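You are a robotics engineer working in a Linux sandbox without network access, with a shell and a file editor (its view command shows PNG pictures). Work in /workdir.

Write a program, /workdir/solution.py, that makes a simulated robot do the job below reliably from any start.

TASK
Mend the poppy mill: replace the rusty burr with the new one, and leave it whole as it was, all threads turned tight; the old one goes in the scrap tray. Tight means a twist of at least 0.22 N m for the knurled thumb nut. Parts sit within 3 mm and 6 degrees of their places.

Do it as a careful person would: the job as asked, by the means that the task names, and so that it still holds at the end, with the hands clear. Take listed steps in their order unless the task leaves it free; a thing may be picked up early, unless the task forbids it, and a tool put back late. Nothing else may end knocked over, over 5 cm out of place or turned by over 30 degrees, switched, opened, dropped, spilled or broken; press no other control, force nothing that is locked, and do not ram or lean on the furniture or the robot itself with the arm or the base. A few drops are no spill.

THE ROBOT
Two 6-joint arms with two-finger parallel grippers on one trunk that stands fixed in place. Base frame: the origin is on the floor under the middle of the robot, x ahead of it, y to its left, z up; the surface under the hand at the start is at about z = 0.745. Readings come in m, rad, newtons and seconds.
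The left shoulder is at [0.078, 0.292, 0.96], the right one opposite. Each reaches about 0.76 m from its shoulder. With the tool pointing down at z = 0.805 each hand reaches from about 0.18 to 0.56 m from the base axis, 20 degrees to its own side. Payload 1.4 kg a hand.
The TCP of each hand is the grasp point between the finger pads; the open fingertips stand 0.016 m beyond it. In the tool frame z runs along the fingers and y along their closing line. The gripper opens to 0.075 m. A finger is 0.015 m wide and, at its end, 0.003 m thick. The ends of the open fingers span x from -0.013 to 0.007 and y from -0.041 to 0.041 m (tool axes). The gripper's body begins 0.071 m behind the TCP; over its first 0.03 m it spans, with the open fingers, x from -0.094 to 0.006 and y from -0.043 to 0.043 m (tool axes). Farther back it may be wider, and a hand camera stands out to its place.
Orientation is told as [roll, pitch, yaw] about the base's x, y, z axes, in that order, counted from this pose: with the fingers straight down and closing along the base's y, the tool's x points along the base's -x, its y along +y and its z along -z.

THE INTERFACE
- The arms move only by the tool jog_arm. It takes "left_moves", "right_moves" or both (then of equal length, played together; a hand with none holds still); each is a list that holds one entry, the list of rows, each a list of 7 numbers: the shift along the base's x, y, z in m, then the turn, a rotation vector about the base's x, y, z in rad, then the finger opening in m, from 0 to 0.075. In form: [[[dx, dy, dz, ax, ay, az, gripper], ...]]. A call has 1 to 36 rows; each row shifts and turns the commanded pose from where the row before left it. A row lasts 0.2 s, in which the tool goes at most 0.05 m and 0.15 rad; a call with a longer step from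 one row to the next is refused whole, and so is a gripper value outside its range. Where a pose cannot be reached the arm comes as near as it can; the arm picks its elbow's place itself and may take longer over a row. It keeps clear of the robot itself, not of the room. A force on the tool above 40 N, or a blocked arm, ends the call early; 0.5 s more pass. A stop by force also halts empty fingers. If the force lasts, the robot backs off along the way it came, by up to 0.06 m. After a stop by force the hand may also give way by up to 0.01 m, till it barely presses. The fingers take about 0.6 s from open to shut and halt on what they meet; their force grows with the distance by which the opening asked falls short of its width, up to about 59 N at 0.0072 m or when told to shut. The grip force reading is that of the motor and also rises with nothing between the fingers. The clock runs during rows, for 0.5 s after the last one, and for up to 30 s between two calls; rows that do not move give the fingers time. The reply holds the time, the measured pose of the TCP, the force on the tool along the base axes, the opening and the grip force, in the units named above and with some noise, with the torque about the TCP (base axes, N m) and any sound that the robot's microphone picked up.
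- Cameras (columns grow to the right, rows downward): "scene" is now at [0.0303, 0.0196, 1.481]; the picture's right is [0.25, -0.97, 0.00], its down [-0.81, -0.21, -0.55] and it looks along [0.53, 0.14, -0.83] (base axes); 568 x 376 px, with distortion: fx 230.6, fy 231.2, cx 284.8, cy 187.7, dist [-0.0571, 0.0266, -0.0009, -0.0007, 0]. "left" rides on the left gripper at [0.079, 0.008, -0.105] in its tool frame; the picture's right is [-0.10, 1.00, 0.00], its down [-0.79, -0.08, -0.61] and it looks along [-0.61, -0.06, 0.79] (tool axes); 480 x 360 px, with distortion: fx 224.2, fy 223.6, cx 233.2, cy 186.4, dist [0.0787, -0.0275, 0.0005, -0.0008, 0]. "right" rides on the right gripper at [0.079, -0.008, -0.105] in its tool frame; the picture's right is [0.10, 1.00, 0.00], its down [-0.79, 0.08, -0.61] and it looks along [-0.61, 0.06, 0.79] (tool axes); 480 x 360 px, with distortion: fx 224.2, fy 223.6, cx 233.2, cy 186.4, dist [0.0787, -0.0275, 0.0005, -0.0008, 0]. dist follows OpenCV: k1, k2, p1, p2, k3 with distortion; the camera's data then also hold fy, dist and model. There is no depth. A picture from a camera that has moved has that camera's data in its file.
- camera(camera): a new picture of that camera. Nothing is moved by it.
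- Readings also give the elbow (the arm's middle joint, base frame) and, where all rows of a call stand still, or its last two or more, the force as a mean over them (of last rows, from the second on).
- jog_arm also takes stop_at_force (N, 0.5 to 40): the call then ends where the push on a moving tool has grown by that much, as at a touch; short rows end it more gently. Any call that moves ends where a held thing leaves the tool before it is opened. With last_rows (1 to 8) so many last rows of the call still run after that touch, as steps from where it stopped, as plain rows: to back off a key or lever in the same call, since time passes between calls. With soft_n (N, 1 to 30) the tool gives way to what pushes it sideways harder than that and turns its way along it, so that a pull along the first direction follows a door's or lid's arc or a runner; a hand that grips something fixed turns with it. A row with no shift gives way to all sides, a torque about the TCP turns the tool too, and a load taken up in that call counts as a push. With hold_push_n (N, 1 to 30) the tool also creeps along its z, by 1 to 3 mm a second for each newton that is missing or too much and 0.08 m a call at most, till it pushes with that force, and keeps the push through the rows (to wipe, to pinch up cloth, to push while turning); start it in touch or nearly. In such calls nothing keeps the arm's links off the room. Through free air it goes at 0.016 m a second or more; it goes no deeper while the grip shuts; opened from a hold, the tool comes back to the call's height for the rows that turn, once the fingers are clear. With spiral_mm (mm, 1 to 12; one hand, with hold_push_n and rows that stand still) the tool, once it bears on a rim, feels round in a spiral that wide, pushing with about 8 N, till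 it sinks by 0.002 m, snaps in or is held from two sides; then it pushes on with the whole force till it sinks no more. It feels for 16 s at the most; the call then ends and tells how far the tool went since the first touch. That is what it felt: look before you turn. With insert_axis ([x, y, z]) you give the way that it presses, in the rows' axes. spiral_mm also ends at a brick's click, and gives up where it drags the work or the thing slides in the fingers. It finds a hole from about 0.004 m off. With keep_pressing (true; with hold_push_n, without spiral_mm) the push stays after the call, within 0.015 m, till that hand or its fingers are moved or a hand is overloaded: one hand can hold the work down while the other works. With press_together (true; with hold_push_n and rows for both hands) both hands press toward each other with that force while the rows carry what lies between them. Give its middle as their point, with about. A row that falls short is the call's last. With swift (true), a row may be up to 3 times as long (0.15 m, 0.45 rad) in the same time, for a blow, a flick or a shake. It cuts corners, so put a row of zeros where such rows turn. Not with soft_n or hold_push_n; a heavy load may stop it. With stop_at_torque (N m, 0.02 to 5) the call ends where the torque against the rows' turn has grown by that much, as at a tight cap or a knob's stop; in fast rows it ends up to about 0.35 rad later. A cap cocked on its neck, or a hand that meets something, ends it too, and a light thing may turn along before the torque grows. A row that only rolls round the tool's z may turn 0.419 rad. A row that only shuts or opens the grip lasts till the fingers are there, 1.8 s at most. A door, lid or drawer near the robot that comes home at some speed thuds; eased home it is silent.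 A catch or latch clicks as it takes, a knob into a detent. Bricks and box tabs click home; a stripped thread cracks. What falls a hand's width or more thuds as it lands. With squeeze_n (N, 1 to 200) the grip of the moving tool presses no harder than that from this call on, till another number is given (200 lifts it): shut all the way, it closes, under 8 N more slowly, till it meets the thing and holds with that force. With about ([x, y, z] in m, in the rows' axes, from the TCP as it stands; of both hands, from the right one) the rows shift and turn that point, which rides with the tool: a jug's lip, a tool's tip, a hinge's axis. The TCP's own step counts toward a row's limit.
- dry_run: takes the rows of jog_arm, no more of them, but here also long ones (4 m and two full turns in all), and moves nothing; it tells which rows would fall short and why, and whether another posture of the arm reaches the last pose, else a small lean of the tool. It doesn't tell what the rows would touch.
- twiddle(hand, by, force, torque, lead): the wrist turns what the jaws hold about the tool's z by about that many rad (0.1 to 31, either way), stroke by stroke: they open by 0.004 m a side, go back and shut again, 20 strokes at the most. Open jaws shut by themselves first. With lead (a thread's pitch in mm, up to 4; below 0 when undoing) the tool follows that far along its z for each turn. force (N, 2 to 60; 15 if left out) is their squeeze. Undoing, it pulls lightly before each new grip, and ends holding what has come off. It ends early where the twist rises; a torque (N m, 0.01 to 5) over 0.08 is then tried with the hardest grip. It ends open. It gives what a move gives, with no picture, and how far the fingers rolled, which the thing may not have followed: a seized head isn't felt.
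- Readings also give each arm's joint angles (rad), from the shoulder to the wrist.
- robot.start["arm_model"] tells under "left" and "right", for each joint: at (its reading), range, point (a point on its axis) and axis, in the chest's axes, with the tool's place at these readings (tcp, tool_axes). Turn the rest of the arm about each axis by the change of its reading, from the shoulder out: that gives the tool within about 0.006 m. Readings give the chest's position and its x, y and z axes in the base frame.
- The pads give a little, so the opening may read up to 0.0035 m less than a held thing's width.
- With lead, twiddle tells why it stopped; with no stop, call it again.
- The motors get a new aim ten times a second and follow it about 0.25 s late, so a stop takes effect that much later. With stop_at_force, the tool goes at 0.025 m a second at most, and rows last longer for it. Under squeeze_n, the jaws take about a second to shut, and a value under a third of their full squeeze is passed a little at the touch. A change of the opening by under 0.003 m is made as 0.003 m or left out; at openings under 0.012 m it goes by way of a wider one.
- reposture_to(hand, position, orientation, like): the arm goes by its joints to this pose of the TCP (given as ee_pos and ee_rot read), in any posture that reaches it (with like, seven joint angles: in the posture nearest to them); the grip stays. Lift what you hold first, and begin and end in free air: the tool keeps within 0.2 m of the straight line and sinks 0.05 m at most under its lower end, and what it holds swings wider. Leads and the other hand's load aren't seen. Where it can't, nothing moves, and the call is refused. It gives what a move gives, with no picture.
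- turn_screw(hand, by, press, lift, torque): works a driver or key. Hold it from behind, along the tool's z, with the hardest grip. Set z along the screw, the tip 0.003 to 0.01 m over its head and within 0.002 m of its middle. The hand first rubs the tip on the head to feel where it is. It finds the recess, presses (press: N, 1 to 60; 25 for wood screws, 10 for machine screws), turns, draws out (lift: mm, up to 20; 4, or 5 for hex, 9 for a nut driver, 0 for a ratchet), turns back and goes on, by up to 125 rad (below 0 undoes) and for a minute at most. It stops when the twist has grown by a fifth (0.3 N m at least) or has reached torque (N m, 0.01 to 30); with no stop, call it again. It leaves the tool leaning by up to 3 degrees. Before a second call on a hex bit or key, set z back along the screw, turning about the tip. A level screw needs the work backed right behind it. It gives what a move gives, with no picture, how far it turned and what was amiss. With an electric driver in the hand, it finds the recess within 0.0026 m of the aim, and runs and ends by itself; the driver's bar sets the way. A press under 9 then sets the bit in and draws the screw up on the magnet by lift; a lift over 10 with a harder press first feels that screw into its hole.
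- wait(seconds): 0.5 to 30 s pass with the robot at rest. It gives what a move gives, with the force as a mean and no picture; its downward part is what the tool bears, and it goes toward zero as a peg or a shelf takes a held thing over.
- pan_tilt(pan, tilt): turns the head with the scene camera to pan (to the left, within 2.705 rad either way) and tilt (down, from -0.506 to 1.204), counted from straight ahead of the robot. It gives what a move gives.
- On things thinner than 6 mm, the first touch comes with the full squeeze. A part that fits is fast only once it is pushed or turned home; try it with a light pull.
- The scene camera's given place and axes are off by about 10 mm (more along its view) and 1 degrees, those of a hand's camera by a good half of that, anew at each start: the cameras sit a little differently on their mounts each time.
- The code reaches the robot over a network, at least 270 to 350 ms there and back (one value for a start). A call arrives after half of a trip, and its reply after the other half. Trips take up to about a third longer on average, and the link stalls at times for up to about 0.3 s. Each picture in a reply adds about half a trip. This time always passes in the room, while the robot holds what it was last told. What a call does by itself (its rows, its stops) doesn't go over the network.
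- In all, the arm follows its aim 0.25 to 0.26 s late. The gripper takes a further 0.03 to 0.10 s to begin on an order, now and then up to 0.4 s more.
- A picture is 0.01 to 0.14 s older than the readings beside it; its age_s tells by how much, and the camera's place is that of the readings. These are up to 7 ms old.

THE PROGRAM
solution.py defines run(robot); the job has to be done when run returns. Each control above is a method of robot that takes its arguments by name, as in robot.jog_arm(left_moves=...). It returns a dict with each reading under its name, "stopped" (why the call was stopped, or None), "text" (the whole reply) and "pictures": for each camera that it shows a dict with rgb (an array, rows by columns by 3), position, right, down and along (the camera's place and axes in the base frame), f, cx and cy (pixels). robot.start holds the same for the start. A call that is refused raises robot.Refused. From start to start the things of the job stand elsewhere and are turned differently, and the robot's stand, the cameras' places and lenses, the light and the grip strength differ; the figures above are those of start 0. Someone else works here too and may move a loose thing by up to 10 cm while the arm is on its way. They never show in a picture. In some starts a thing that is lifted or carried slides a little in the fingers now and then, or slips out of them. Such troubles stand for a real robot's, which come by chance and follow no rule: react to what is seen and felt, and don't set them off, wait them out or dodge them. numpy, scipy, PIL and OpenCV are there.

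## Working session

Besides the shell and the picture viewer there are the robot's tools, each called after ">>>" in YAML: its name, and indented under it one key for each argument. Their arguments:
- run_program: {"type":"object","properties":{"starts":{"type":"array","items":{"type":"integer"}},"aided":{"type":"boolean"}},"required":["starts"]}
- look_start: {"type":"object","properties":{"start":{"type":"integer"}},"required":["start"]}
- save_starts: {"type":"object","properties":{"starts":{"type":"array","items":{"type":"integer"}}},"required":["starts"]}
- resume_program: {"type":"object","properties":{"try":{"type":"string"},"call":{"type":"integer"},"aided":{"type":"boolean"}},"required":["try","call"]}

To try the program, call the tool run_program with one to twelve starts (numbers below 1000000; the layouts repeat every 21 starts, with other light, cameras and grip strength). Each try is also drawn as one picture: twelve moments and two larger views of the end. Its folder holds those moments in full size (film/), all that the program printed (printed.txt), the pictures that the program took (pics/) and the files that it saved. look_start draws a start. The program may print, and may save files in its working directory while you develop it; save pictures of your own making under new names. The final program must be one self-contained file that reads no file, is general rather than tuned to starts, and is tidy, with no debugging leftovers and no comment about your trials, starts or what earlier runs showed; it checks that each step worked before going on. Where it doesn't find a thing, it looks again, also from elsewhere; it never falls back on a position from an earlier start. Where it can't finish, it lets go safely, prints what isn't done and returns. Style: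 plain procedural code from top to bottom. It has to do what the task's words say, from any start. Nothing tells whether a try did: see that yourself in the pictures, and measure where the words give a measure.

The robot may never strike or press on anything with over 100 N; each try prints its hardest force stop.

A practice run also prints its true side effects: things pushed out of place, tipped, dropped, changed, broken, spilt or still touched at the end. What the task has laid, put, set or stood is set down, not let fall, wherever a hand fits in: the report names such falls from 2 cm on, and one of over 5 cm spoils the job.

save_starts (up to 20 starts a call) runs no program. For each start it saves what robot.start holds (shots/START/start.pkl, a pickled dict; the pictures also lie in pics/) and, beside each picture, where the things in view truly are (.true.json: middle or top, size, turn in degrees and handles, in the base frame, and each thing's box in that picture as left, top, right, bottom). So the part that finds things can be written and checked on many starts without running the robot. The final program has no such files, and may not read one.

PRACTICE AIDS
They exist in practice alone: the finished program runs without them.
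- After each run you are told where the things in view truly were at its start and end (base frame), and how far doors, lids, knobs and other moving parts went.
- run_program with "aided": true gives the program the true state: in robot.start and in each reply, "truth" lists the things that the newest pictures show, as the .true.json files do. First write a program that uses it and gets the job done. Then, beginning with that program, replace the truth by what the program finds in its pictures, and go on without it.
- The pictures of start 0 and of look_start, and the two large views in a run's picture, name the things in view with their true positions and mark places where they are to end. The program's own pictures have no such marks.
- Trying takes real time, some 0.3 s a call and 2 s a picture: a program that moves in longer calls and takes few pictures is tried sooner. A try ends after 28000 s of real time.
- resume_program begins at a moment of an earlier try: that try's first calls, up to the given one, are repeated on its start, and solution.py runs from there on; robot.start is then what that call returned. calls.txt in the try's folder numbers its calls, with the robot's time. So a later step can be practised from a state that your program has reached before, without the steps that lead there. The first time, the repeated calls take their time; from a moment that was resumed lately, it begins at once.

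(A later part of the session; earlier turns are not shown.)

View /workdir/v/a.png

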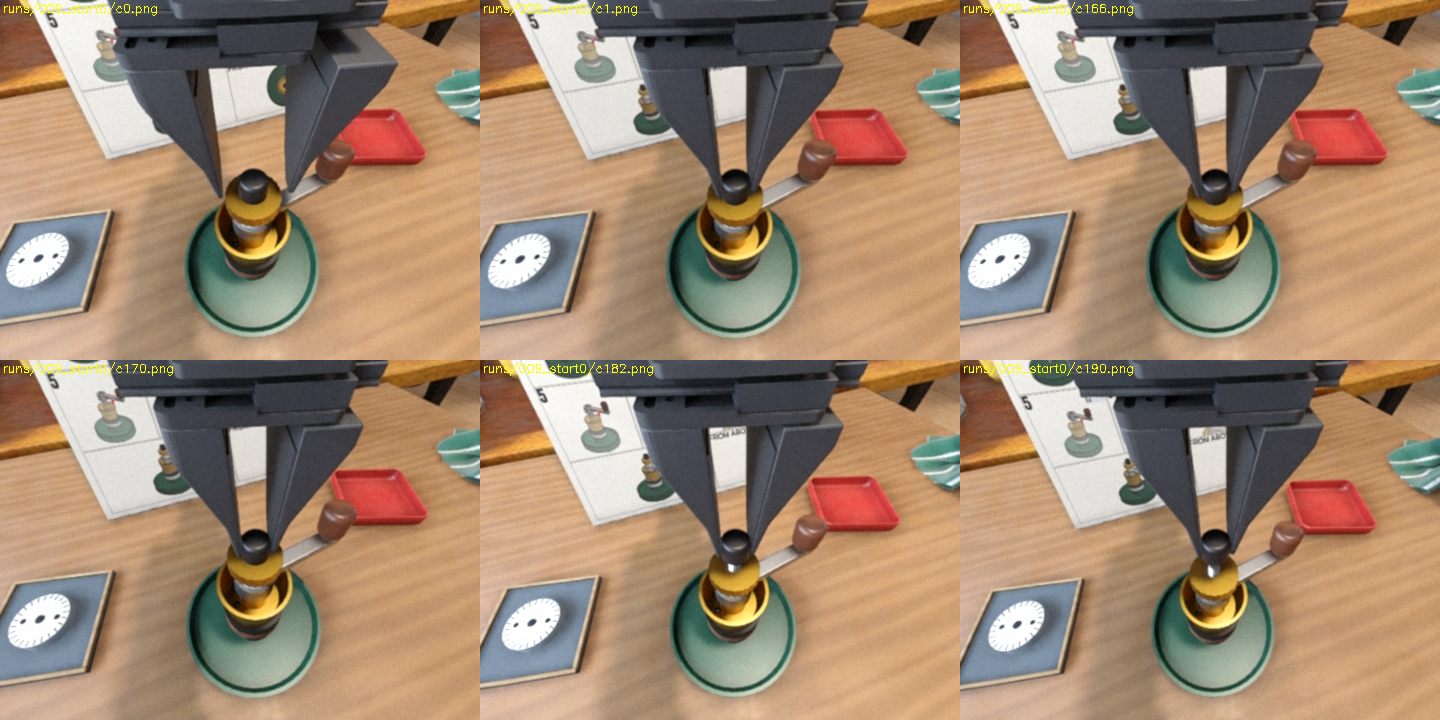

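```bash
cd /workdir && tail -3 runs/009_start0/calls.txt | cut -c1-200; python - <<'EOF'
s=open('mot.py').read()
s=s.replace("""        a['q']=ik(a,np.array(r[h+'_ee_pos']),rpy2R(r[h+'_ee_rot']),q)[0]
""","""        p,R,J=fk(a,q); W=np.array([1e4]*3+[1e3]*3); e=np.r_[r[h+'_ee_pos']-p,rotvec(rpy2R(r[h+'_ee_rot'])@R.T)]*W; J=J*W[:,None]
        a['q']=q+np.linalg.solve(J.T@J+np.eye(6)*1e6,J.T@e)
""")
s=s.replace("S['robot']=robot;","S['robot']=Count(robot);")
s+='''
class Count:
    def __init__(s,r): s.r=r; s.n=0
    def __getattr__(s,k):
        f=getattr(s.r,k)
        if not callable(f): return f
        def g(**kw):
            s.n+=1; return f(**kw)
        return g
def checkpoint(name):
    read(S['robot'].wait(seconds=0.5)); log('CHECKPOINT',name,S['robot'].n)
    pickle.dump(({k:v for k,v in S.items() if k not in('robot','f')},S['robot'].n),open(name+'.ck','wb'))
def restore(robot,f):
    d,n=pickle.load(open('/workdir/runs/'+f+'.ck','rb')); S.update(d); S['robot']=Count(robot); S['robot'].n=n; S['f']=open('log.txt','w'); read(robot.start)
    return S['left'],S['right']
'''
open('mot.py','w').write(s)
EOF
cat > solution.py <<'EOF'
import sys
sys.path.insert(0,'/workdir')
from mot import *
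def run(robot):
    L,Rr=init(robot); L['cal']=CAL0; read(robot.start)
    M=np.array([0.441,0.165]); R=pose(-0.3)
    P=lambda z,dx=0,dy=0:np.r_[M+[dx,dy],0.745+z/1000]
    go(L,P(195),R,g=0.04,tag='above')
    go(L,P(162),R,tol=.0007,tag='d2',step=.01)
    grip(L,0,'grip',squeeze_n=20)
    go(L,P(195),R,tag='lift',step=.005,learn=False)
    go(L,[.33,.30,.94],R); go(L,[.33,.30,.775],R); truth(snap('left','cap0'),'cap')
    go(L,[.33,.30,.760],R,step=.003,learn=False,tag='down'); truth(snap('left','cap1'),'cap')
    grip(L,0.04); go(L,[.33,.30,.94],R); 
    go(L,P(185),R,g=0.05); truth(snap('left','n0'),'cap','nut')
    go(L,P(147),R,tol=.0007,tag='nut',step=.01); snap('left','n1')
    checkpoint('nut')
    for k in range(4):
        r=read(S['robot'].twiddle(hand='left',by=-6.0,force=30,lead=-1.25)); log(r['stopped'],extra(r)); status(L)
        truth(snap('left',f'n{k+2}'),'foot','nut','crank')
EOF
```

```text
34 37.8 s camera
35 39.4 s jog_arm
36 39.7 s camera
```

>>> run_program:
  starts: [0]
  aided: true

```text
start 0: the program ran to its end; ended at 255 s after 29 calls; force stops 0; side effects: pm hopper is still touched; picture: runs/010_start0/film.png
truly, at the start (base frame, m): poppy mill foot middle [0.441, 0.165, 0.821], turned -83.0 degrees; new burr middle [0.528, 0.369, 0.757], turned -105.0 degrees; dark runner middle [0.441, 0.165, 0.809], turned -83.0 degrees; brass hopper middle [0.441, 0.165, 0.837], turned -83.0 degrees; mill crank middle [0.445, 0.131, 0.868], turned -83.0 degrees; thrust collar middle [0.441, 0.165, 0.867], turned -83.0 degrees; knurled thumb nut middle [0.441, 0.165, 0.88], turned -83.0 degrees; axle cap middle [0.441, 0.165, 0.896], turned -83.0 degrees; rusty burr middle [0.441, 0.165, 0.793], turned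 -83.0 degrees; scrap top [0.543, -0.088, 0.749], turned -113.0 degrees; serviette middle [0.544, -0.363, 0.766], its own corners [[0.512, -0.341, 0.746], [0.521, -0.447, 0.746], [0.634, -0.363, 0.757], [0.534, -0.266, 0.746]], 22% lying open; scrap tray middle [0.543, -0.088, 0.756], turned -113.0 degrees; spares board middle [0.528, 0.369, 0.75], turned -105.0 degrees
truly, at the end (base frame, m): poppy mill foot middle [0.441, 0.165, 0.821], turned -83.0 degrees; new burr middle [0.528, 0.369, 0.757], turned -105.0 degrees; dark runner middle [0.442, 0.165, 0.809], turned -82.0 degrees; brass hopper middle [0.442, 0.165, 0.837], turned -81.0 degrees; mill crank middle [0.446, 0.132, 0.868], turned -82.0 degrees; thrust collar middle [0.442, 0.165, 0.867], turned -82.0 degrees; knurled thumb nut middle [0.441, 0.165, 0.88], turned 3.0 degrees; axle cap middle [0.332, 0.3, 0.753], turned -83.0 degrees; rusty burr middle [0.441, 0.165, 0.793], turned -83.0 degrees; scrap top [0.543, -0.088, 0.749], turned -113.0 degrees; serviette middle [0.544, -0.363, 0.766], its own corners [[0.512, -0.341, 0.746], [0.521, -0.447, 0.746], [0.634, -0.363, 0.757], [0.534, -0.266, 0.746]], 22% lying open; spares board middle [0.528, 0.369, 0.75], turned -105.0 degrees; scrap tray middle [0.543, -0.088, 0.756], turned -113.0 degrees; mill leaflet middle [0.756, 0.094, 0.878], turned -91.0 degrees
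```

```bash
cd /workdir && d=$(ls -d runs/* | tail -1); cut -c1-400 $d/log.txt | sed 's/  */ /g'; python mont.py v/a.png 3 1 $d/cap1.png $d/n0.png $d/n1.png $d/n2.png $d/n4.png $d/n5.png; tail -3 $d/calls.txt | cut -c1-150
```

```text
above [1,0] t=2.3 p=[441.9 165.58 940.97] rpy=[ -0.15 -0.19 -16.83] F=[-9.3 2.6 -3. ] T=[-0.09 -0.04 0.07] w=0.04 gf=0.0 lead=[ -4.49 17.64 -15.59 13.45 13.55 -11.77]
d2 [1,1] t=5.2 p=[440.45 165.07 906.4 ] rpy=[ 0.24 0.09 -17.24] F=[-0.3 0.5 -0.6] T=[-0.07 0.04 0.01] w=0.04 gf=0.0 lead=[ 2.7 -18.07 -0.13 -10.13 11.84 -1.04]
grip t=7.8 p=[440.72 165.69 906.68] rpy=[ 0.31 0.07 -17.18] F=[ 0.5 -1.1 0.3] T=[ 0.03 -0.01 0.01] w=0.0168 gf=17.6 lead=[ 3.83 -17.8 0.59 -10.79 10.5 -1.02]
 !! None heard: pop
lift [1,0] t=10.4 p=[440.71 164.4 941.71] rpy=[ -0.16 0.01 -17.17] F=[-1.1 0.1 -3.5] T=[ 0.03 -0.05 0.01] w=0.0168 gf=17.9 lead=[ 0.66 -25.12 -11.57 6.7 -7.35 -1.6 ]
 [1,0] t=12.7 p=[329.06 300.33 941.64] rpy=[ 0.17 -0.25 -16.69] F=[ 4.5 -1.4 1.8] T=[-0.02 0.06 0. ] w=0.0168 gf=17.6 lead=[ -5.74 -16.09 16.51 -15.42 9.96 -17.27]
 [1,0] t=14.9 p=[322.41 300.33 773.97] rpy=[ -0.16 0.99 -17.25] F=[0.3 0.5 1.5] T=[0.02 0.04 0.06] w=0.0168 gf=17.1 lead=[ 0.42 23.31 1.04 -18.6 -0.88 -12.05]
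 truth axle cap [329. 300. 761.] -83.0 1 [0.753, 0.769]
down [1,0] t=17.6 p=[327.28 299.58 765.04] rpy=[ -0.09 1.02 -17.34] F=[-5.3 0.8 6.3] T=[-0.04 0.02 -0.02] w=0.0168 gf=17.4 lead=[ -2.43 30.17 -15.19 -52.47 -2.32 -4.35]
 truth axle cap [332. 300. 753.] -83.0 1 [0.745, 0.761]
 t=19.4 p=[330.54 302.92 764.35] rpy=[ 0.77 0.63 -17.37] F=[-4.3 1.1 6. ] T=[-0.06 0. 0.04] w=0.0398 gf=0.1 lead=[ 1.98 27.57 -12.78 -41.52 -15.21 0.74]
 [1,0] t=21.6 p=[334.93 299.43 943.12] rpy=[ 0.51 -1.14 -16.95] F=[ 0.2 0.8 -2.5] T=[ 0.06 -0.07 -0.04] w=0.0398 gf=0.0 lead=[ -1.2 -17.92 -12.48 18.35 -13.96 -0.9 ]
 [1,0] t=23.8 p=[441.16 162.87 929.37] rpy=[ -0.19 -0.26 -17.47] F=[-8.3 3.1 -3.2] T=[-0.02 -0.04 -0.01] w=0.0498 gf=0.2 lead=[ 5.68 23.17 -24.99 21.4 -7.04 7.04]
 truth knurled thumb nut [441. 165. 880.] -83.0 0 [0.873, 0.887]
 truth axle cap [332. 300. 753.] -83.0 0 [0.745, 0.761]
nut [1,4] t=30.4 p=[441.61 164.97 891.16] rpy=[ -0.04 -0.31 -17.08] F=[ 2.5 -1.5 1. ] T=[0.04 0.02 0.01] w=0.0498 gf=0.1 lead=[-0.35 0.97 -4.89 2.91 -8.5 -3.04]
CHECKPOINT nut 21
None fingers rolled: -1.763 | strokes: 5
 t=102.9 p=[439.2 166.55 851.14] rpy=[ 0.16 0.16 101.08] F=[-0.3 -0.9 -1.2] T=[ 0.05 -0.04 0.01] w=0.075 gf=0.1 lead=[ 104.4 208.52 -513.75 295.85 7.79 -1960.68]
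 truth poppy mill foot [441. 165. 821.] -83.0 0 [0.745, 0.897]
 truth mill crank [446. 131. 868.] -83.0 1 [0.843, 0.893]
 truth knurled thumb nut [441. 165. 880.] 3.0 0 [0.873, 0.887]
None fingers rolled: -0.052 | strokes: 3
 t=167.3 p=[440.78 166.38 836.51] rpy=[ 0.8 0.64 101.69] F=[0.3 0.3 1.9] T=[-0.05 0.07 -0.03] w=0.075 gf=0.0 lead=[ 109.91 174.31 -526.56 336.31 20.26 -1965.61]
 truth poppy mill foot [441. 165. 821.] -83.0 0 [0.745, 0.897]
 truth mill crank [446. 131. 868.] -82.0 1 [0.843, 0.893]
 truth knurled thumb nut [441. 165. 880.] 3.0 0 [0.873, 0.887]
the arm has no room for the strokes fingers rolled: -0.052 | strokes: 3 | stopped: the arm has no room for the strokes
 t=197.6 p=[439.47 163.58 835.6 ] rpy=[ 2.06 1. 101.56] F=[ 4.9 -0.9 0.4] T=[ 0.07 0.11 -0.05] w=0.053 gf=27.8 lead=[ 108.57 159.94 -509.45 316.29 35.36 -1964.1 ]
 truth poppy mill foot [441. 165. 821.] -83.0 0 [0.745, 0.897]
 truth mill crank [446. 132. 868.] -82.0 1 [0.843, 0.893]
 truth knurled thumb nut [441. 165. 880.] 3.0 0 [0.873, 0.887]
the arm has no room for the strokes fingers rolled: -0.052 | strokes: 3 | stopped: the arm has no room for the strokes
 t=254.7 p=[440.34 163.41 837.09] rpy=[ 2.67 1.38 101.75] F=[ 1.6 -0.6 4. ] T=[ 0.07 0.04 -0.08] w=0.0532 gf=28.4 lead=[ 113.09 153.74 -494.55 300.6 45.9 -1962.28]
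 truth poppy mill foot [441. 165. 821.] -83.0 0 [0.745, 0.897]
 truth mill crank [446. 132. 868.] -82.0 1 [0.843, 0.893]
 truth knurled thumb nut [441. 165. 880.] 3.0 0 [0.873, 0.887]
27 197.9 s camera
28 254.7 s twiddle
29 255.0 s camera
```

View /workdir/v/a.png

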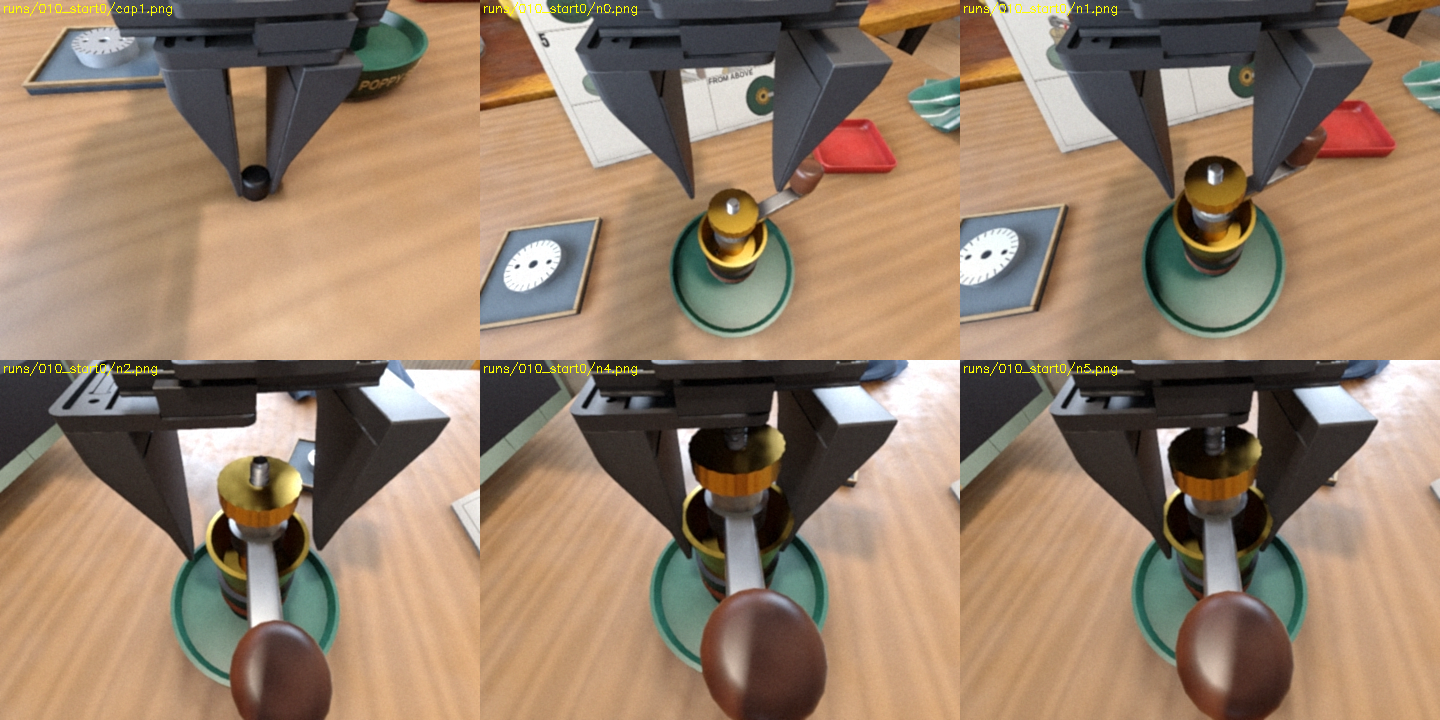

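```bash
cd /workdir && cat >> mot.py <<'EOF'
def rows_to(a,Q,G,swift=False):
    rows=[]; p,R,_=fk(a,a['qc']); k=3 if swift else 1
    for q,g in zip(Q,G):
        p1,R1,_=fk(a,q); d=np.r_[p1-p,rotvec(R1@R.T)]; n=int(max(np.linalg.norm(d[:3])/.048/k,np.linalg.norm(d[3:])/.148/k))+1
        if np.abs(d).max()<1e-9: d*=0
        rows+=[[float(v) for v in d/n]+[float(g)]]*n; p,R=p1,R1
    return rows
def play(a,steps,**kw):
    q=a['q'].copy(); ref=q.copy(); Q=[]; G=[]; d=np.zeros(6); qc=a['qc']
    for s in steps:
        if s[0] is not None:
            q,ok=solve(a,s[0],s[1],q)
            if not ok: log('   unreachable',s[0],q)
            m=np.abs(q-ref)>[.0015,.003,.004,.003,.003,.003]; d[m]=np.sign(q-ref)[m]; ref[m]=q[m]; qc=q+a['mid']+a['half']*d
        Q.append(qc); G.append(s[2])
    rows=rows_to(a,Q,G,kw.get('swift'))
    for i in range(0,len(rows),36): r=read(S['robot'].jog_arm(**{a['name']+'_moves':[rows[i:i+36]]},**kw))
    a['qc']=Q[-1]; a['g']=G[-1]
    if r['stopped'] or extra(r): log('   !!',r['stopped'],extra(r))
    return r
EOF
cat > solution.py <<'EOF'
import sys
sys.path.insert(0,'/workdir')
from mot import *
def run(robot):
    L,Rr=restore(robot,'010_start0/nut')
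    M=np.array([0.441,0.165]); b=-0.34; lean=0.18
    P=lambda z,dx=0,dy=0:np.r_[M+[dx,dy],0.745+z/1000]
    Y=np.linspace(-1.85,1.85,10)+b; z=147
    def arc(Y,z0,z1,g): return [(P(z)-pose(y,lean)@[0,0,.010]+[0,0,-.010],pose(y,lean),g) for y,z in zip(Y,np.linspace(z0,z1,len(Y)))]
    play(L,arc(np.linspace(b,Y[0],6),z,z,.052),swift=True); status(L,'pre')
    S['robot'].jog_arm(left_moves=[[[0,0,0,0,0,0,.052]]],squeeze_n=200)
    for k in range(8):
        play(L,[(None,None,.031)]*2+arc(Y[1:],z,z+1,.031),swift=True); status(L,'turned')
        r=snap('left',f'n{k}'); truth(r,'foot','nut')
        t=[t for t in r['truth'] if 'nut' in t['name']]
        if t: z=147+(t[0]['centre'][2]-.880)*1000
        if z>166: break
        play(L,[(None,None,.052)]*2+arc(Y[::-1][1:],z,z,.052),swift=True); status(L,'back')
    checkpoint('nut2')
EOF
```

```text
(no output)
```

>>> resume_program:
  try: "010_start0"
  call: 21
  aided: true

```text
start 0: the program ran to its end; ended at 96 s after 27 calls; force stops 0; side effects: none; picture: runs/011_start0/film.png
truly, at the start (base frame, m): poppy mill foot middle [0.441, 0.165, 0.821], turned -83.0 degrees; new burr middle [0.528, 0.369, 0.757], turned -105.0 degrees; dark runner middle [0.441, 0.165, 0.809], turned -83.0 degrees; brass hopper middle [0.441, 0.165, 0.837], turned -83.0 degrees; mill crank middle [0.445, 0.131, 0.868], turned -83.0 degrees; thrust collar middle [0.441, 0.165, 0.867], turned -83.0 degrees; knurled thumb nut middle [0.441, 0.165, 0.88], turned -83.0 degrees; axle cap middle [0.441, 0.165, 0.896], turned -83.0 degrees; rusty burr middle [0.441, 0.165, 0.793], turned -83.0 degrees; scrap top [0.543, -0.088, 0.749], turned -113.0 degrees; serviette middle [0.544, -0.363, 0.766],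 its own corners [[0.512, -0.341, 0.746], [0.521, -0.447, 0.746], [0.634, -0.363, 0.757], [0.534, -0.266, 0.746]], 22% lying open; scrap tray middle [0.543, -0.088, 0.756], turned -113.0 degrees; spares board middle [0.528, 0.369, 0.75], turned -105.0 degrees
truly, at the end (base frame, m): poppy mill foot middle [0.441, 0.165, 0.821], turned -83.0 degrees; new burr middle [0.528, 0.369, 0.757], turned -105.0 degrees; dark runner middle [0.441, 0.165, 0.809], turned -83.0 degrees; brass hopper middle [0.441, 0.165, 0.837], turned -83.0 degrees; mill crank middle [0.445, 0.131, 0.868], turned -83.0 degrees; thrust collar middle [0.441, 0.164, 0.868], turned -82.0 degrees; knurled thumb nut middle [0.441, 0.165, 0.886], turned 178.0 degrees; axle cap middle [0.332, 0.3, 0.753], turned -83.0 degrees; rusty burr middle [0.441, 0.165, 0.793], turned -83.0 degrees; scrap top [0.543, -0.088, 0.749], turned -113.0 degrees; serviette middle [0.544, -0.363, 0.766], its own corners [[0.512, -0.341, 0.746], [0.521, -0.447, 0.746], [0.634, -0.363, 0.757], [0.534, -0.266, 0.746]], 22% lying open; spares board middle [0.528, 0.369, 0.75], turned -105.0 degrees; scrap tray middle [0.543, -0.088, 0.756], turned -113.0 degrees; mill leaflet middle [0.756, 0.094, 0.878], turned -91.0 degrees
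```

```bash
cd /workdir; d=$(ls -d runs/* | tail -1); echo $d; grep -v 'truth poppy' $d/log.txt | cut -c1-150 | sed 's/  */ /g'; python mont.py v/a.png 3 1 $d/n0.png $d/n3.png $d/n[5-7].png; tail -1 $d/calls.txt | cut -c1-150
```

```text
runs/011_start0
pre t=34.2 p=[438.46 168.27 891.28] rpy=[ -0.79 -10.23 -119.22] F=[ 4.3 -1.2 -0.8] T=[ 0.01 -0.06 0.03] w=0.0527 gf=0.0 lead=[ 6.93 -17.9 8.
turned t=38.5 p=[439.72 163.95 891.08] rpy=[ 0.4 -9.85 79.78] F=[-7.8 2.4 0.3] T=[-0.13 -0.45 -0.03] w=0.034 gf=24.9 lead=[ -2.26 20. -28.28 38
 truth knurled thumb nut [441. 165. 881.] 122.0 0 [0.874, 0.888]
back t=42.3 p=[438.73 167.78 891.14] rpy=[ -0.98 -10.17 -118.7 ] F=[ 5.2 -1. -0.8] T=[ 0.06 -0.08 0. ] w=0.052 gf=0.0 lead=[ 5.32 -23.46 12.
turned t=45.8 p=[439.85 164.74 890.98] rpy=[ 0.55 -10.22 79.68] F=[-7.2 1.9 0.2] T=[-0.02 -0.09 -0.05] w=0.034 gf=22.0 lead=[ -2.91 16.35 -26.78 
 truth knurled thumb nut [441. 165. 881.] -24.0 0 [0.874, 0.888]
back t=49.8 p=[437.2 168.28 890.24] rpy=[ -1.12 -10.17 -118.47] F=[ 4.4 -1.8 -0.4] T=[ 0.06 -0.08 0. ] w=0.052 gf=0.1 lead=[ 4.98 -20.45 3.
turned t=53.2 p=[439.82 165.06 890.11] rpy=[ 0.74 -10.37 79.65] F=[-6.2 2.3 -0.2] T=[-0.01 -0.09 -0.07] w=0.0343 gf=26.4 lead=[ -3.08 12.72 -24.66
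 truth knurled thumb nut [441. 165. 882.] -168.0 0 [0.875, 0.889]
back t=57.2 p=[437.2 167.98 890.54] rpy=[ -1.3 -10.43 -118.67] F=[ 4.5 -1.1 0.2] T=[ 0.02 -0.05 0. ] w=0.0522 gf=0.1 lead=[ 6.1 -24.86 8
turned t=60.7 p=[439.75 164.87 890.43] rpy=[ 0.77 -10.36 79.63] F=[-5.8 2.1 0.1] T=[ 0.02 -0.09 -0.04] w=0.0345 gf=26.9 lead=[ -3.53 11.68 -25.84
 truth knurled thumb nut [441. 165. 883.] 46.0 0 [0.876, 0.89]
back t=64.7 p=[438.15 167.57 892.66] rpy=[ -1.02 -10.38 -118.76] F=[ 5.5 -1.5 -0.2] T=[ 0.02 -0.06 0.04] w=0.0522 gf=0.2 lead=[ 5.87 -23.13 10
turned t=68.1 p=[439.91 165.63 892.42] rpy=[ 0.77 -10.42 82.95] F=[-6.4 1.9 0.2] T=[ 0.05 -0.25 -0.05] w=0.0345 gf=28.5 lead=[ -1.94 13.04 -24.09
 truth knurled thumb nut [441. 165. 884.] -100.0 0 [0.876, 0.891]
back t=72.1 p=[437.47 167.2 892.87] rpy=[ -1.06 -10.62 -121.93] F=[ 6.1 -2.3 -0.9] T=[ 0.02 -0.05 0.02] w=0.0515 gf=0.1 lead=[ 6.04 -22.98 6.5 
turned t=75.6 p=[440.06 165.5 892.95] rpy=[ 0.53 -10.43 79.68] F=[-7. 2.3 0.4] T=[ 0. -0.34 -0.09] w=0.035 gf=28.6 lead=[ -2.5 15.56 -29.53 
 truth knurled thumb nut [441. 165. 884.] 113.0 0 [0.877, 0.891]
back t=79.6 p=[438.32 167.38 893.07] rpy=[ -1.03 -10.34 -118.58] F=[ 5.6 -1.7 0.3] T=[ 0.01 -0.08 0.03] w=0.052 gf=0.1 lead=[ 5.27 -24.52 9.
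turned t=83.1 p=[439.85 165.13 893.1 ] rpy=[ 0.7 -10.22 79.7 ] F=[-7.5 1.8 -1.3] T=[-0.04 -0.39 -0.1 ] w=0.035 gf=34.6 lead=[ -1.79 13.72 -26.35 
 truth knurled thumb nut [441. 165. 885.] -35.0 0 [0.878, 0.892]
back t=87.1 p=[437.75 167.86 894.43] rpy=[ -1.19 -10.25 -118.38] F=[ 3.7 -1.2 -1. ] T=[ 0.06 -0.08 0.01] w=0.052 gf=0.0 lead=[ 5.05 -23.97 10.
turned t=90.7 p=[439.94 164.97 894.5 ] rpy=[ 0.53 -10.34 84.9 ] F=[-6.8 2.5 -1. ] T=[ 0. -0.23 -0.07] w=0.035 gf=33.8 lead=[ -3.3 16.54 -29.29 
 truth knurled thumb nut [441. 165. 886.] 178.0 0 [0.879, 0.893]
back t=94.7 p=[436.92 167.76 895.71] rpy=[ -1.25 -10.32 -118.69] F=[ 3.5 -0.2 -0.3] T=[ 0.04 -0.07 0.07] w=0.0522 gf=0.1 lead=[ 4.46 -21.88 8
CHECKPOINT nut2 48
48 96.0 s wait
```

```bash
cd /workdir && cat > solution.py <<'EOF'
import sys
sys.path.insert(0,'/workdir')
from mot import *
def run(robot):
    L,Rr=restore(robot,'011_start0/nut2')
    M=np.array([0.441,0.165]); b=-0.34; lean=0.18
    P=lambda z,dx=0,dy=0:np.r_[M+[dx,dy],0.745+z/1000]
    Y=np.linspace(-1.85,1.85,10)+b; z=153
    def arc(Y,z0,z1,g): return [(P(z)-pose(y,lean)@[0,0,.010]+[0,0,-.010],pose(y,lean),g) for y,z in zip(Y,np.linspace(z0,z1,len(Y)))]
    for k in range(30):
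        play(L,[(None,None,.031)]*2+arc(Y[1:],z,z+1,.031)+arc(Y[-1:],z+9,z+9,.031)*2,swift=True); status(L,'turned %.1f'%z)
        z+=0.74
        if L['p'][2]>P(z+3.5)[2]: break
        if k%4==3: r=snap('left',f'n{k}'); truth(r,'nut')
        play(L,arc(Y[-1:],z,z,.031)+[(None,None,.052)]*2+arc(Y[::-1][1:],z,z,.052),swift=True)
    truth(snap('left','free'),'nut')
    checkpoint('nut3')
    go(L,P(200),pose(Y[-1],lean),step=.005); truth(snap('left','free2'),'nut')
    checkpoint('nut4')
EOF
```

```text
(no output)
```

>>> resume_program:
  try: "011_start0"
  call: 48
  aided: true

```text
start 0: the program ran to its end; ended at 326 s after 72 calls; force stops 0; side effects: none; picture: runs/012_start0/film.png
truly, at the start (base frame, m): poppy mill foot middle [0.441, 0.165, 0.821], turned -83.0 degrees; new burr middle [0.528, 0.369, 0.757], turned -105.0 degrees; dark runner middle [0.441, 0.165, 0.809], turned -83.0 degrees; brass hopper middle [0.441, 0.165, 0.837], turned -83.0 degrees; mill crank middle [0.445, 0.131, 0.868], turned -83.0 degrees; thrust collar middle [0.441, 0.165, 0.867], turned -83.0 degrees; knurled thumb nut middle [0.441, 0.165, 0.88], turned -83.0 degrees; axle cap middle [0.441, 0.165, 0.896], turned -83.0 degrees; rusty burr middle [0.441, 0.165, 0.793], turned -83.0 degrees; scrap top [0.543, -0.088, 0.749], turned -113.0 degrees; serviette middle [0.544, -0.363, 0.766], its own corners [[0.512, -0.341, 0.746], [0.521, -0.447, 0.746], [0.634, -0.363, 0.757], [0.534, -0.266, 0.746]], 22% lying open; scrap tray middle [0.543, -0.088, 0.756], turned -113.0 degrees; spares board middle [0.528, 0.369, 0.75], turned -105.0 degrees
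truly, at the end (base frame, m): poppy mill foot middle [0.442, 0.164, 0.821], turned -70.0 degrees; new burr middle [0.528, 0.369, 0.757], turned -105.0 degrees; dark runner middle [0.442, 0.165, 0.809], turned 135.0 degrees; brass hopper middle [0.442, 0.165, 0.837], turned 133.0 degrees; mill crank middle [0.419, 0.189, 0.868], turned 133.0 degrees; knurled thumb nut middle [0.442, 0.164, 0.883], turned -157.0 degrees; axle cap middle [0.332, 0.3, 0.753], turned -83.0 degrees; rusty burr middle [0.442, 0.164, 0.793], turned -72.0 degrees; scrap top [0.543, -0.088, 0.749], turned -113.0 degrees; serviette middle [0.544, -0.363, 0.766], its own corners [[0.512, -0.341, 0.746], [0.521, -0.447, 0.746], [0.634, -0.363, 0.757], [0.534, -0.266, 0.746]], 22% lying open; scrap tray middle [0.543, -0.088, 0.756], turned -113.0 degrees; spares board middle [0.528, 0.369, 0.75], turned -105.0 degrees; mill leaflet middle [0.756, 0.094, 0.878], turned -91.0 degrees
```

```bash
cd /workdir; d=$(ls -d runs/* | tail -1); echo $d; grep -v 'truth poppy' $d/log.txt | sed 's/  */ /g;s/rpy=[^]]*]//' | cut -c1-110; python mont.py v/a.png 2 1.4 $d/free.png $d/free2.png; tail -1 $d/calls.txt | cut -c1-150
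```

```text
runs/012_start0
turned 153.0 t=99.9 p=[439.71 165.21 897.38]  F=[ -5.1 1.2 -10.5] T=[-0.05 -0.33 -0.05] w=0.035 gf=34.4 lead=[
turned 153.7 t=107.2 p=[439.66 165.14 897.03]  F=[-1.6 0. -5.1] T=[ 0.04 -0.08 -0.06] w=0.035 gf=33.4 lead=[ -
turned 154.5 t=114.5 p=[439.64 165.67 902.9 ]  F=[-0.7 0.4 -3.3] T=[ 0.04 -0.05 -0.06] w=0.0345 gf=28.8 lead=[
 !! stopped in row 12 (left hand): the held thing left the tool; the commanded pose is now the measured one st
turned 155.2 t=122.2 p=[456.17 180.39 899.15]  F=[ 0.4 -0.1 -0.2] T=[ 0.03 -0.03 0.03] w=0.0297 gf=0.1 lead=[ 
 truth knurled thumb nut [441. 165. 887.] 99.0 0 [0.88, 0.894]
 !! None left hand out of reach, approached as far as the arm can: row 12 (row 12: joint 6 at its end (1 is at
turned 156.0 t=129.7 p=[437.92 158.83 886.89]  F=[-5.1 -2.7 -4.6] T=[-0.02 -0.08 -0.03] w=0.0338 gf=23.9 lead=
turned 156.7 t=137.1 p=[438.84 162.04 889.5 ]  F=[-6.2 -2.1 -3.9] T=[ 0. -0.09 -0.06] w=0.0348 gf=27.3 lead=[ 
turned 157.4 t=144.3 p=[440.93 166.32 885.52]  F=[-3. -2.4 -4.6] T=[-0.03 -0.03 -0.07] w=0.033 gf=17.9 lead=[ 
turned 158.2 t=151.9 p=[439.95 162.16 891.4 ]  F=[-6.2 -1.9 -3.9] T=[ 0. -0.05 -0.02] w=0.034 gf=24.6 lead=[-1
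 truth knurled thumb nut [442. 166. 892.] 75.0 3 [0.884, 0.9]
 !! stopped in row 11 (left hand): the held thing left the tool; the commanded pose is now the measured one st
turned 158.9 t=159.8 p=[417.51 140.7 891.72]  F=[ 0.7 -0.7 1.1] T=[ 0.03 -0.07 0.02] w=0.03 gf=0.2 lead=[-39.1
 !! None left hand out of reach, approached as far as the arm can: row 12 (row 12: joint 6 at its end (1 is at
turned 159.7 t=167.2 p=[436.61 123.26 889.27]  F=[ 5.7 -4.2 5. ] T=[-0.22 -0.19 -0.02] w=0.0307 gf=0.2 lead=[ 
turned 160.4 t=174.6 p=[435.18 125. 889.73]  F=[ 7. -3.2 0.7] T=[-0.03 -0.08 -0.04] w=0.031 gf=0.1 lead=[ -43.
turned 161.1 t=182.2 p=[425.29 133.02 887.72]  F=[ 4.5 -2.8 -0.2] T=[-0.09 -0.03 -0.03] w=0.031 gf=0.0 lead=[ 
 truth knurled thumb nut [442. 164. 886.] 32.0 0 [0.879, 0.893]
turned 161.9 t=190.0 p=[425.8 132.94 888.36]  F=[ 5.3 -2.5 0. ] T=[-0.05 -0.02 -0.02] w=0.0312 gf=0.0 lead=[ -
turned 162.6 t=197.5 p=[424.16 133.53 888.64]  F=[ 4.5 -2.2 0. ] T=[-0.1 -0.06 -0.01] w=0.0312 gf=0.0 lead=[ -
turned 163.4 t=204.8 p=[423.35 136.71 890.17]  F=[ 6.1 -2.6 0.2] T=[ 0.05 -0.01 -0.08] w=0.0315 gf=0.3 lead=[ 
turned 164.1 t=212.3 p=[419.43 136.35 890.09]  F=[ 5.4 -3.1 0.7] T=[ 0.01 -0.05 -0.05] w=0.0315 gf=0.1 lead=[ 
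 truth knurled thumb nut [442. 164. 886.] -105.0 0 [0.879, 0.893]
turned 164.8 t=220.4 p=[420.44 136.65 890.51]  F=[ 5.2 -4.1 0.6] T=[-0.14 -0.15 -0.04] w=0.0315 gf=0.3 lead=[ 
turned 165.6 t=227.7 p=[421.98 136.5 891.58]  F=[ 5.5 -2.1 1.3] T=[-0.06 -0.05 -0.03] w=0.0315 gf=0.2 lead=[ -
turned 166.3 t=235.1 p=[421.34 136.15 891.64]  F=[ 5.7 -2.5 -0.7] T=[-0.11 0. -0.03] w=0.0305 gf=0.0 lead=[ -3
turned 167.1 t=242.4 p=[422.15 137.19 891.67]  F=[ 5.1 -2.2 0.7] T=[-0.07 0. -0.07] w=0.0305 gf=0.1 lead=[ -34
 truth knurled thumb nut [442. 164. 885.] 108.0 0 [0.878, 0.892]
turned 167.8 t=250.5 p=[417.85 137.39 891.92]  F=[ 5.7 -2.8 -0.5] T=[-0.03 -0.01 -0.03] w=0.0305 gf=0.0 lead=[
turned 168.5 t=257.8 p=[417.78 136.62 892.57]  F=[ 5.4 -3.5 0.3] T=[-0.03 -0.03 -0.02] w=0.0305 gf=0.3 lead=[ 
turned 169.3 t=265.4 p=[417.7 137.65 894.04]  F=[ 5.2 -2.5 0.3] T=[-0.06 -0.03 -0.02] w=0.0305 gf=0.0 lead=[ -
turned 170.0 t=272.7 p=[417.28 137.19 894.71]  F=[ 5.6 -2.6 -0.5] T=[-0.06 -0.04 -0.04] w=0.0305 gf=0.1 lead=[
 truth knurled thumb nut [442. 164. 884.] -98.0 0 [0.877, 0.891]
turned 170.8 t=280.5 p=[417.61 136.97 895.24]  F=[ 4.9 -2.3 -0.1] T=[-0.07 -0.03 -0.05] w=0.0305 gf=0.1 lead=[
turned 171.5 t=287.9 p=[417.63 136.27 897.67]  F=[ 5.2 -2.1 -0.1] T=[-0.03 -0.04 -0.03] w=0.0305 gf=0.0 lead=[
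turned 172.2 t=295.2 p=[419.16 134.03 883.82]  F=[ 3.9 -3.1 0.2] T=[ 0.04 -0.04 -0.05] w=0.0307 gf=0.5 lead=[ 
turned 173.0 t=302.6 p=[419.84 134.78 884.69]  F=[ 4. -3.5 1.3] T=[ 0.07 -0.07 -0.1 ] w=0.0307 gf=0.8 lead=[ -
 truth knurled thumb nut [442. 164. 883.] -28.0 0 [0.876, 0.89]
turned 173.7 t=310.4 p=[418.48 134.76 884.44]  F=[ 4.2 -2.5 0. ] T=[ 0.07 -0.05 -0.1 ] w=0.031 gf=0.9 lead=[ -
turned 174.5 t=317.8 p=[418.41 135.31 885.17]  F=[ 3.8 -2.6 -0.5] T=[ 0.05 -0.07 -0.07] w=0.031 gf=0.7 lead=[ 
 truth knurled thumb nut [442. 164. 883.] -157.0 0 [0.876, 0.89]
CHECKPOINT nut3 117
 unreachable [0.41 0.14 0.88] [ 0.51 0.36 1.77 0.98 1.51 -2.15]
 unreachable [0.41 0.14 0.89] [ 0.49 0.36 1.76 1.01 1.51 -2.26]
 unreachable [0.41 0.14 0.89] [ 0.48 0.36 1.75 1.04 1.52 -2.37]
 unreachable [0.41 0.15 0.89] [ 0.47 0.36 1.73 1.06 1.53 -2.48]
 unreachable [0.41 0.15 0.9 ] [ 0.46 0.36 1.72 1.09 1.54 -2.59]
 unreachable [0.41 0.15 0.9 ] [ 0.45 0.37 1.7 1.11 1.55 -2.7 ]
 unreachable [0.42 0.15 0.9 ] [ 0.44 0.37 1.69 1.14 1.56 -2.81]
 unreachable [0.42 0.15 0.9 ] [ 0.43 0.37 1.67 1.16 1.57 -2.92]
 unreachable [0.42 0.15 0.91] [ 0.42 0.38 1.65 1.18 1.59 -3.03]
 unreachable [0.42 0.15 0.91] [ 0.41 0.39 1.63 1.2 1.6 -3.14]
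 unreachable [0.42 0.15 0.91] [ 0.4 0.39 1.61 1.22 1.62 -3.25]
 unreachable [0.42 0.15 0.92] [ 0.39 0.4 1.58 1.23 1.63 -3.36]
 unreachable [0.43 0.16 0.92] [ 0.38 0.41 1.56 1.25 1.65 -3.47]
 unreachable [0.43 0.16 0.92] [ 0.37 0.41 1.54 1.26 1.66 -3.57]
 unreachable [0.43 0.16 0.92] [ 0.36 0.42 1.51 1.28 1.68 -3.68]
 unreachable [0.43 0.16 0.93] [ 0.35 0.43 1.49 1.29 1.69 -3.79]
 unreachable [0.43 0.16 0.93] [ 0.35 0.44 1.46 1.3 1.71 -3.89]
 unreachable [0.43 0.16 0.93] [ 0.34 0.45 1.44 1.31 1.72 -4. ]
 unreachable [0.44 0.16 0.94] [ 0.33 0.46 1.41 1.31 1.73 -4.1 ]
 unreachable [0.44 0.16 0.94] [ 0.33 0.47 1.38 1.32 1.74 -4.21]
 unreachable [0.44 0.16 0.94] [ 0.32 0.48 1.35 1.33 1.75 -4.31]
 unreachable [0.44 0.17 0.95] [ 0.32 0.49 1.33 1.33 1.76 -4.42]
 !! None left hand out of reach, approached as far as the arm can: row 1 (row 1: joint 6 at its end (1 is at t
 [1,0] t=324.1 p=[402.27 142.38 879.11]  F=[ 4.5 -3.5 0.5] T=[0.03 0.05 0.02] w=0.052 gf=0.0 lead=[ -202.27 15
 truth knurled thumb nut [442. 164. 883.] -157.0 0 [0.876, 0.89]
CHECKPOINT nut4 120
120 325.9 s wait
```

View /workdir/v/a.png

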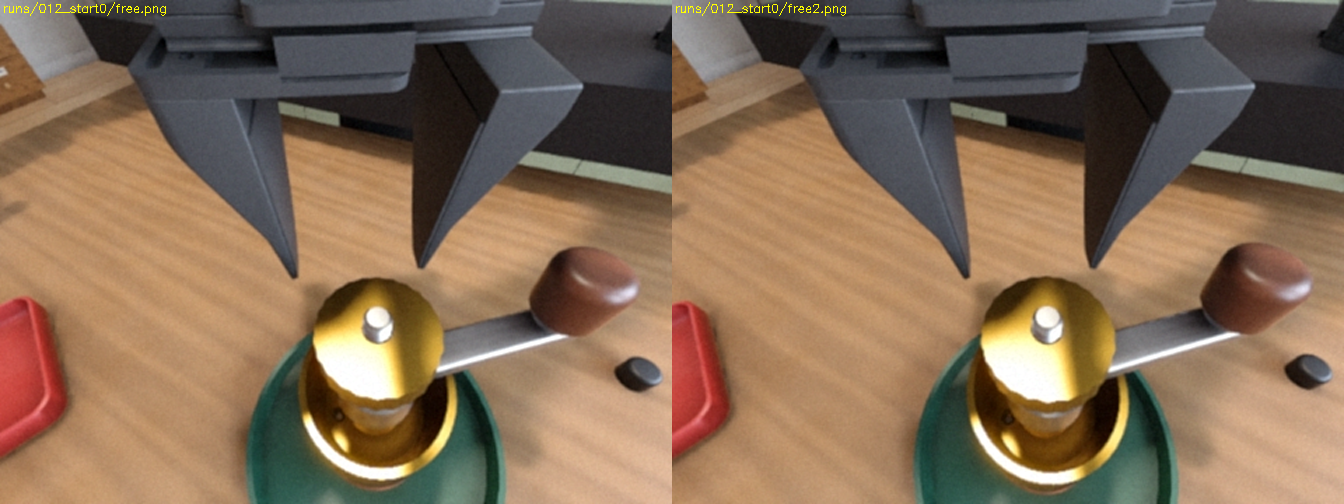

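```bash
cd /workdir && python - <<'EOF'
s=open('mot.py').read()
s=s.replace("""    if r['stopped'] or extra(r): log('   !!',r['stopped'],extra(r))
""","""    if r['stopped'] or extra(r): log('   !!',r['stopped'],extra(r)[:200])
    if r['stopped']: a['qc']=a['q'].copy()
    if r['stopped'] or 'out of reach' in r['text']: raise RuntimeError('stopped')
""")
s=s.replace("""        if not ok: log('   unreachable',p,q)""","""        if not ok: raise RuntimeError(f'unreachable {p} {q}')""")
s=s.replace("""if not ok: log('   unreachable',s[0],q)""","""if not ok: raise RuntimeError(f'unreachable {s[0]} {q}')""")
s=s.replace("""T={a['T']} w={a['w']} gf={r[a['name']+'_grasp_force']} lead={(a['qc']-a['q'])*1000}")""","""w={a['w']} gf={r[a['name']+'_grasp_force']}")""")
s=s.replace("p={a['p']*1000} rpy={np.degrees(R2rpy(a['Rt']))}","p={(a['p']*1000).round(1)} rpy={np.degrees(R2rpy(a['Rt'])).round(1)}")
open('mot.py','w').write(s)
EOF
cat > solution.py <<'EOF'
import sys
sys.path.insert(0,'/workdir')
from mot import *
def tcp(xy,z,R): return np.r_[xy,.745+z/1000]-R@[0,0,.010]
def run(robot):
    L,Rr=restore(robot,'011_start0/nut2')
    M=np.array([0.441,0.165]); b=-0.34; lean=0.18
    Y=np.linspace(-1.85,1.85,10)+b; z=143
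    def arc(Y,z0,z1,g): return [(tcp(M,z,pose(y,lean)),pose(y,lean),g) for y,z in zip(Y,np.linspace(z0,z1,len(Y)))]
    for k in range(4):
        play(L,[(None,None,.031)]*2+arc(Y[1:],z,z+1,.031),swift=True); z+=.74
        if k<3: play(L,[(None,None,.052)]*2+arc(Y[::-1][1:],z,z,.052),swift=True)
    R=pose(Y[-1],lean)
    go(L,tcp(M,172,R),R,step=.005,learn=False,tag='nut up'); truth(snap('left','nut_up'),'nut')
    def put(name,xy,zg,R,g,top=172):
        go(L,tcp(xy,top,R),R); go(L,tcp(xy,zg+12,R),R); go(L,tcp(xy,zg-2,R),R,step=.004,learn=False,tag='down'); truth(snap('left',name+'_down'),name)
        grip(L,g); go(L,L['p']+[0,0,.04],R); snap('left',name+'_lies'); go(L,tcp(xy,top,R),R)
    put('nut',[.33,.25],9,R,.055)
    R=pose(b,0.5); go(L,tcp(M,165,R),R,g=.075); snap('left','tip1')
    R=pose(b,0.85); go(L,tcp(M+[.02,0],172,R),R,g=.075); snap('left','tip2')
    R=pose(b,0.1); go(L,tcp(M,165,R),R,g=.045)
    go(L,tcp(M,124,R),R,step=.01,tol=.001); grip(L,.019); snap('left','collar_grip')
    go(L,tcp(M,170,R),R,step=.008,learn=False,tag='collar up'); truth(snap('left','collar_up'),'collar')
    put('collar',[.33,.35],8,R,.045)
    R=pose(b+1.5,0.0); go(L,tcp(M,170,R),R,g=.05); snap('left','crank0')
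    go(L,tcp(M,113,R),R,step=.01,tol=.001); snap('left','crank1')
    checkpoint('crank')
    grip(L,.025); go(L,tcp(M,135,R),R,step=.006,learn=False,tag='crank up'); truth(snap('left','crank2'),'crank','hopper')
    go(L,tcp(M,180,R),R,step=.008,learn=False,tag='crank up'); truth(snap('left','crank3'),'crank','hopper')
    checkpoint('crank2')
EOF
```

```text
(no output)
```

>>> resume_program:
  try: "011_start0"
  call: 48
  aided: true

```text
start 0: the program crashed; ended at 121 s after 7 calls; force stops 0; side effects: pm wheel is still touched; picture: runs/013_start0/film.png
truly, at the start (base frame, m): poppy mill foot middle [0.441, 0.165, 0.821], turned -83.0 degrees; new burr middle [0.528, 0.369, 0.757], turned -105.0 degrees; dark runner middle [0.441, 0.165, 0.809], turned -83.0 degrees; brass hopper middle [0.441, 0.165, 0.837], turned -83.0 degrees; mill crank middle [0.445, 0.131, 0.868], turned -83.0 degrees; thrust collar middle [0.441, 0.165, 0.867], turned -83.0 degrees; knurled thumb nut middle [0.441, 0.165, 0.88], turned -83.0 degrees; axle cap middle [0.441, 0.165, 0.896], turned -83.0 degrees; rusty burr middle [0.441, 0.165, 0.793], turned -83.0 degrees; scrap top [0.543, -0.088, 0.749], turned -113.0 degrees; serviette middle [0.544, -0.363, 0.766], its own corners [[0.512, -0.341, 0.746], [0.521, -0.447, 0.746], [0.634, -0.363, 0.757], [0.534, -0.266, 0.746]], 22% lying open; scrap tray middle [0.543, -0.088, 0.756], turned -113.0 degrees; spares board middle [0.528, 0.369, 0.75], turned -105.0 degrees
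truly, at the end (base frame, m): poppy mill foot middle [0.441, 0.165, 0.821], turned -83.0 degrees; new burr middle [0.528, 0.369, 0.757], turned -105.0 degrees; dark runner middle [0.441, 0.165, 0.809], turned -83.0 degrees; brass hopper middle [0.441, 0.165, 0.837], turned -83.0 degrees; mill crank middle [0.444, 0.131, 0.868], turned -83.0 degrees; thrust collar middle [0.441, 0.165, 0.868], turned -82.0 degrees; knurled thumb nut middle [0.441, 0.165, 0.887], turned 94.0 degrees; axle cap middle [0.332, 0.3, 0.753], turned -83.0 degrees; rusty burr middle [0.441, 0.165, 0.793], turned -83.0 degrees; scrap top [0.543, -0.088, 0.749], turned -113.0 degrees; serviette middle [0.544, -0.363, 0.766], its own corners [[0.512, -0.341, 0.746], [0.521, -0.447, 0.746], [0.634, -0.363, 0.757], [0.534, -0.266, 0.746]], 22% lying open; spares board middle [0.528, 0.369, 0.75], turned -105.0 degrees; scrap tray middle [0.543, -0.088, 0.756], turned -113.0 degrees; mill leaflet middle [0.756, 0.094, 0.878], turned -91.0 degrees
Traceback (most recent call last):
  File "solution.py", line 11, in run
    play(L,[(None,None,.031)]*2+arc(Y[1:],z,z+1,.031),swift=True); z+=.74
    ~~~~^^^^^^^^^^^^^^^^^^^^^^^^^^^^^^^^^^^^^^^^^^^^^^^^^^^^^^^^^
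  File "/workdir/mot.py", line 130, in play
    if r['stopped'] or 'out of reach' in r['text']: raise RuntimeError('stopped')
                                                    ^^^^^^^^^^^^^^^^^^^^^^^^^^^^^
RuntimeError: stopped
```

```bash
cd /workdir; d=$(ls -d runs/* | tail -1); echo $d; grep -v '^ \[' $d/log.txt | sed 's/  */ /g' | cut -c1-130; python mont.py v/a.png 3 1 $d/nut_up.png $d/nut_lies.png $d/tip1.png $d/tip2.png $d/collar_up.png $d/collar_lies.png $d/crank[123].png
```

```text
runs/013_start0
 !! stopped in row 10 (left hand): the held thing left the tool; the commanded pose is now the measured one stopped in row 10 (lef[ WARN:0@0.046] global loadsave.cpp:275 findDecoder imread_('runs/013_start0/nut_up.png'): can't open/read file: check file path/integrity
Traceback (most recent call last):
  File "/workdir/mont.py", line 17, in <module>
    mont(sys.argv[4:],sys.argv[1],int(sys.argv[2]),float(sys.argv[3]))
    ~~~~^^^^^^^^^^^^^^^^^^^^^^^^^^^^^^^^^^^^^^^^^^^^^^^^^^^^^^^^^^^^^^
  File "/workdir/mont.py", line 7, in mont
    im=cv2.resize(im,None,fx=scale,fy=scale,interpolation=cv2.INTER_CUBIC)
cv2.error: OpenCV(4.12.0) /io/opencv/modules/imgproc/src/resize.cpp:4208: error: (-215:Assertion failed) !ssize.empty() in function 'resize'
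```

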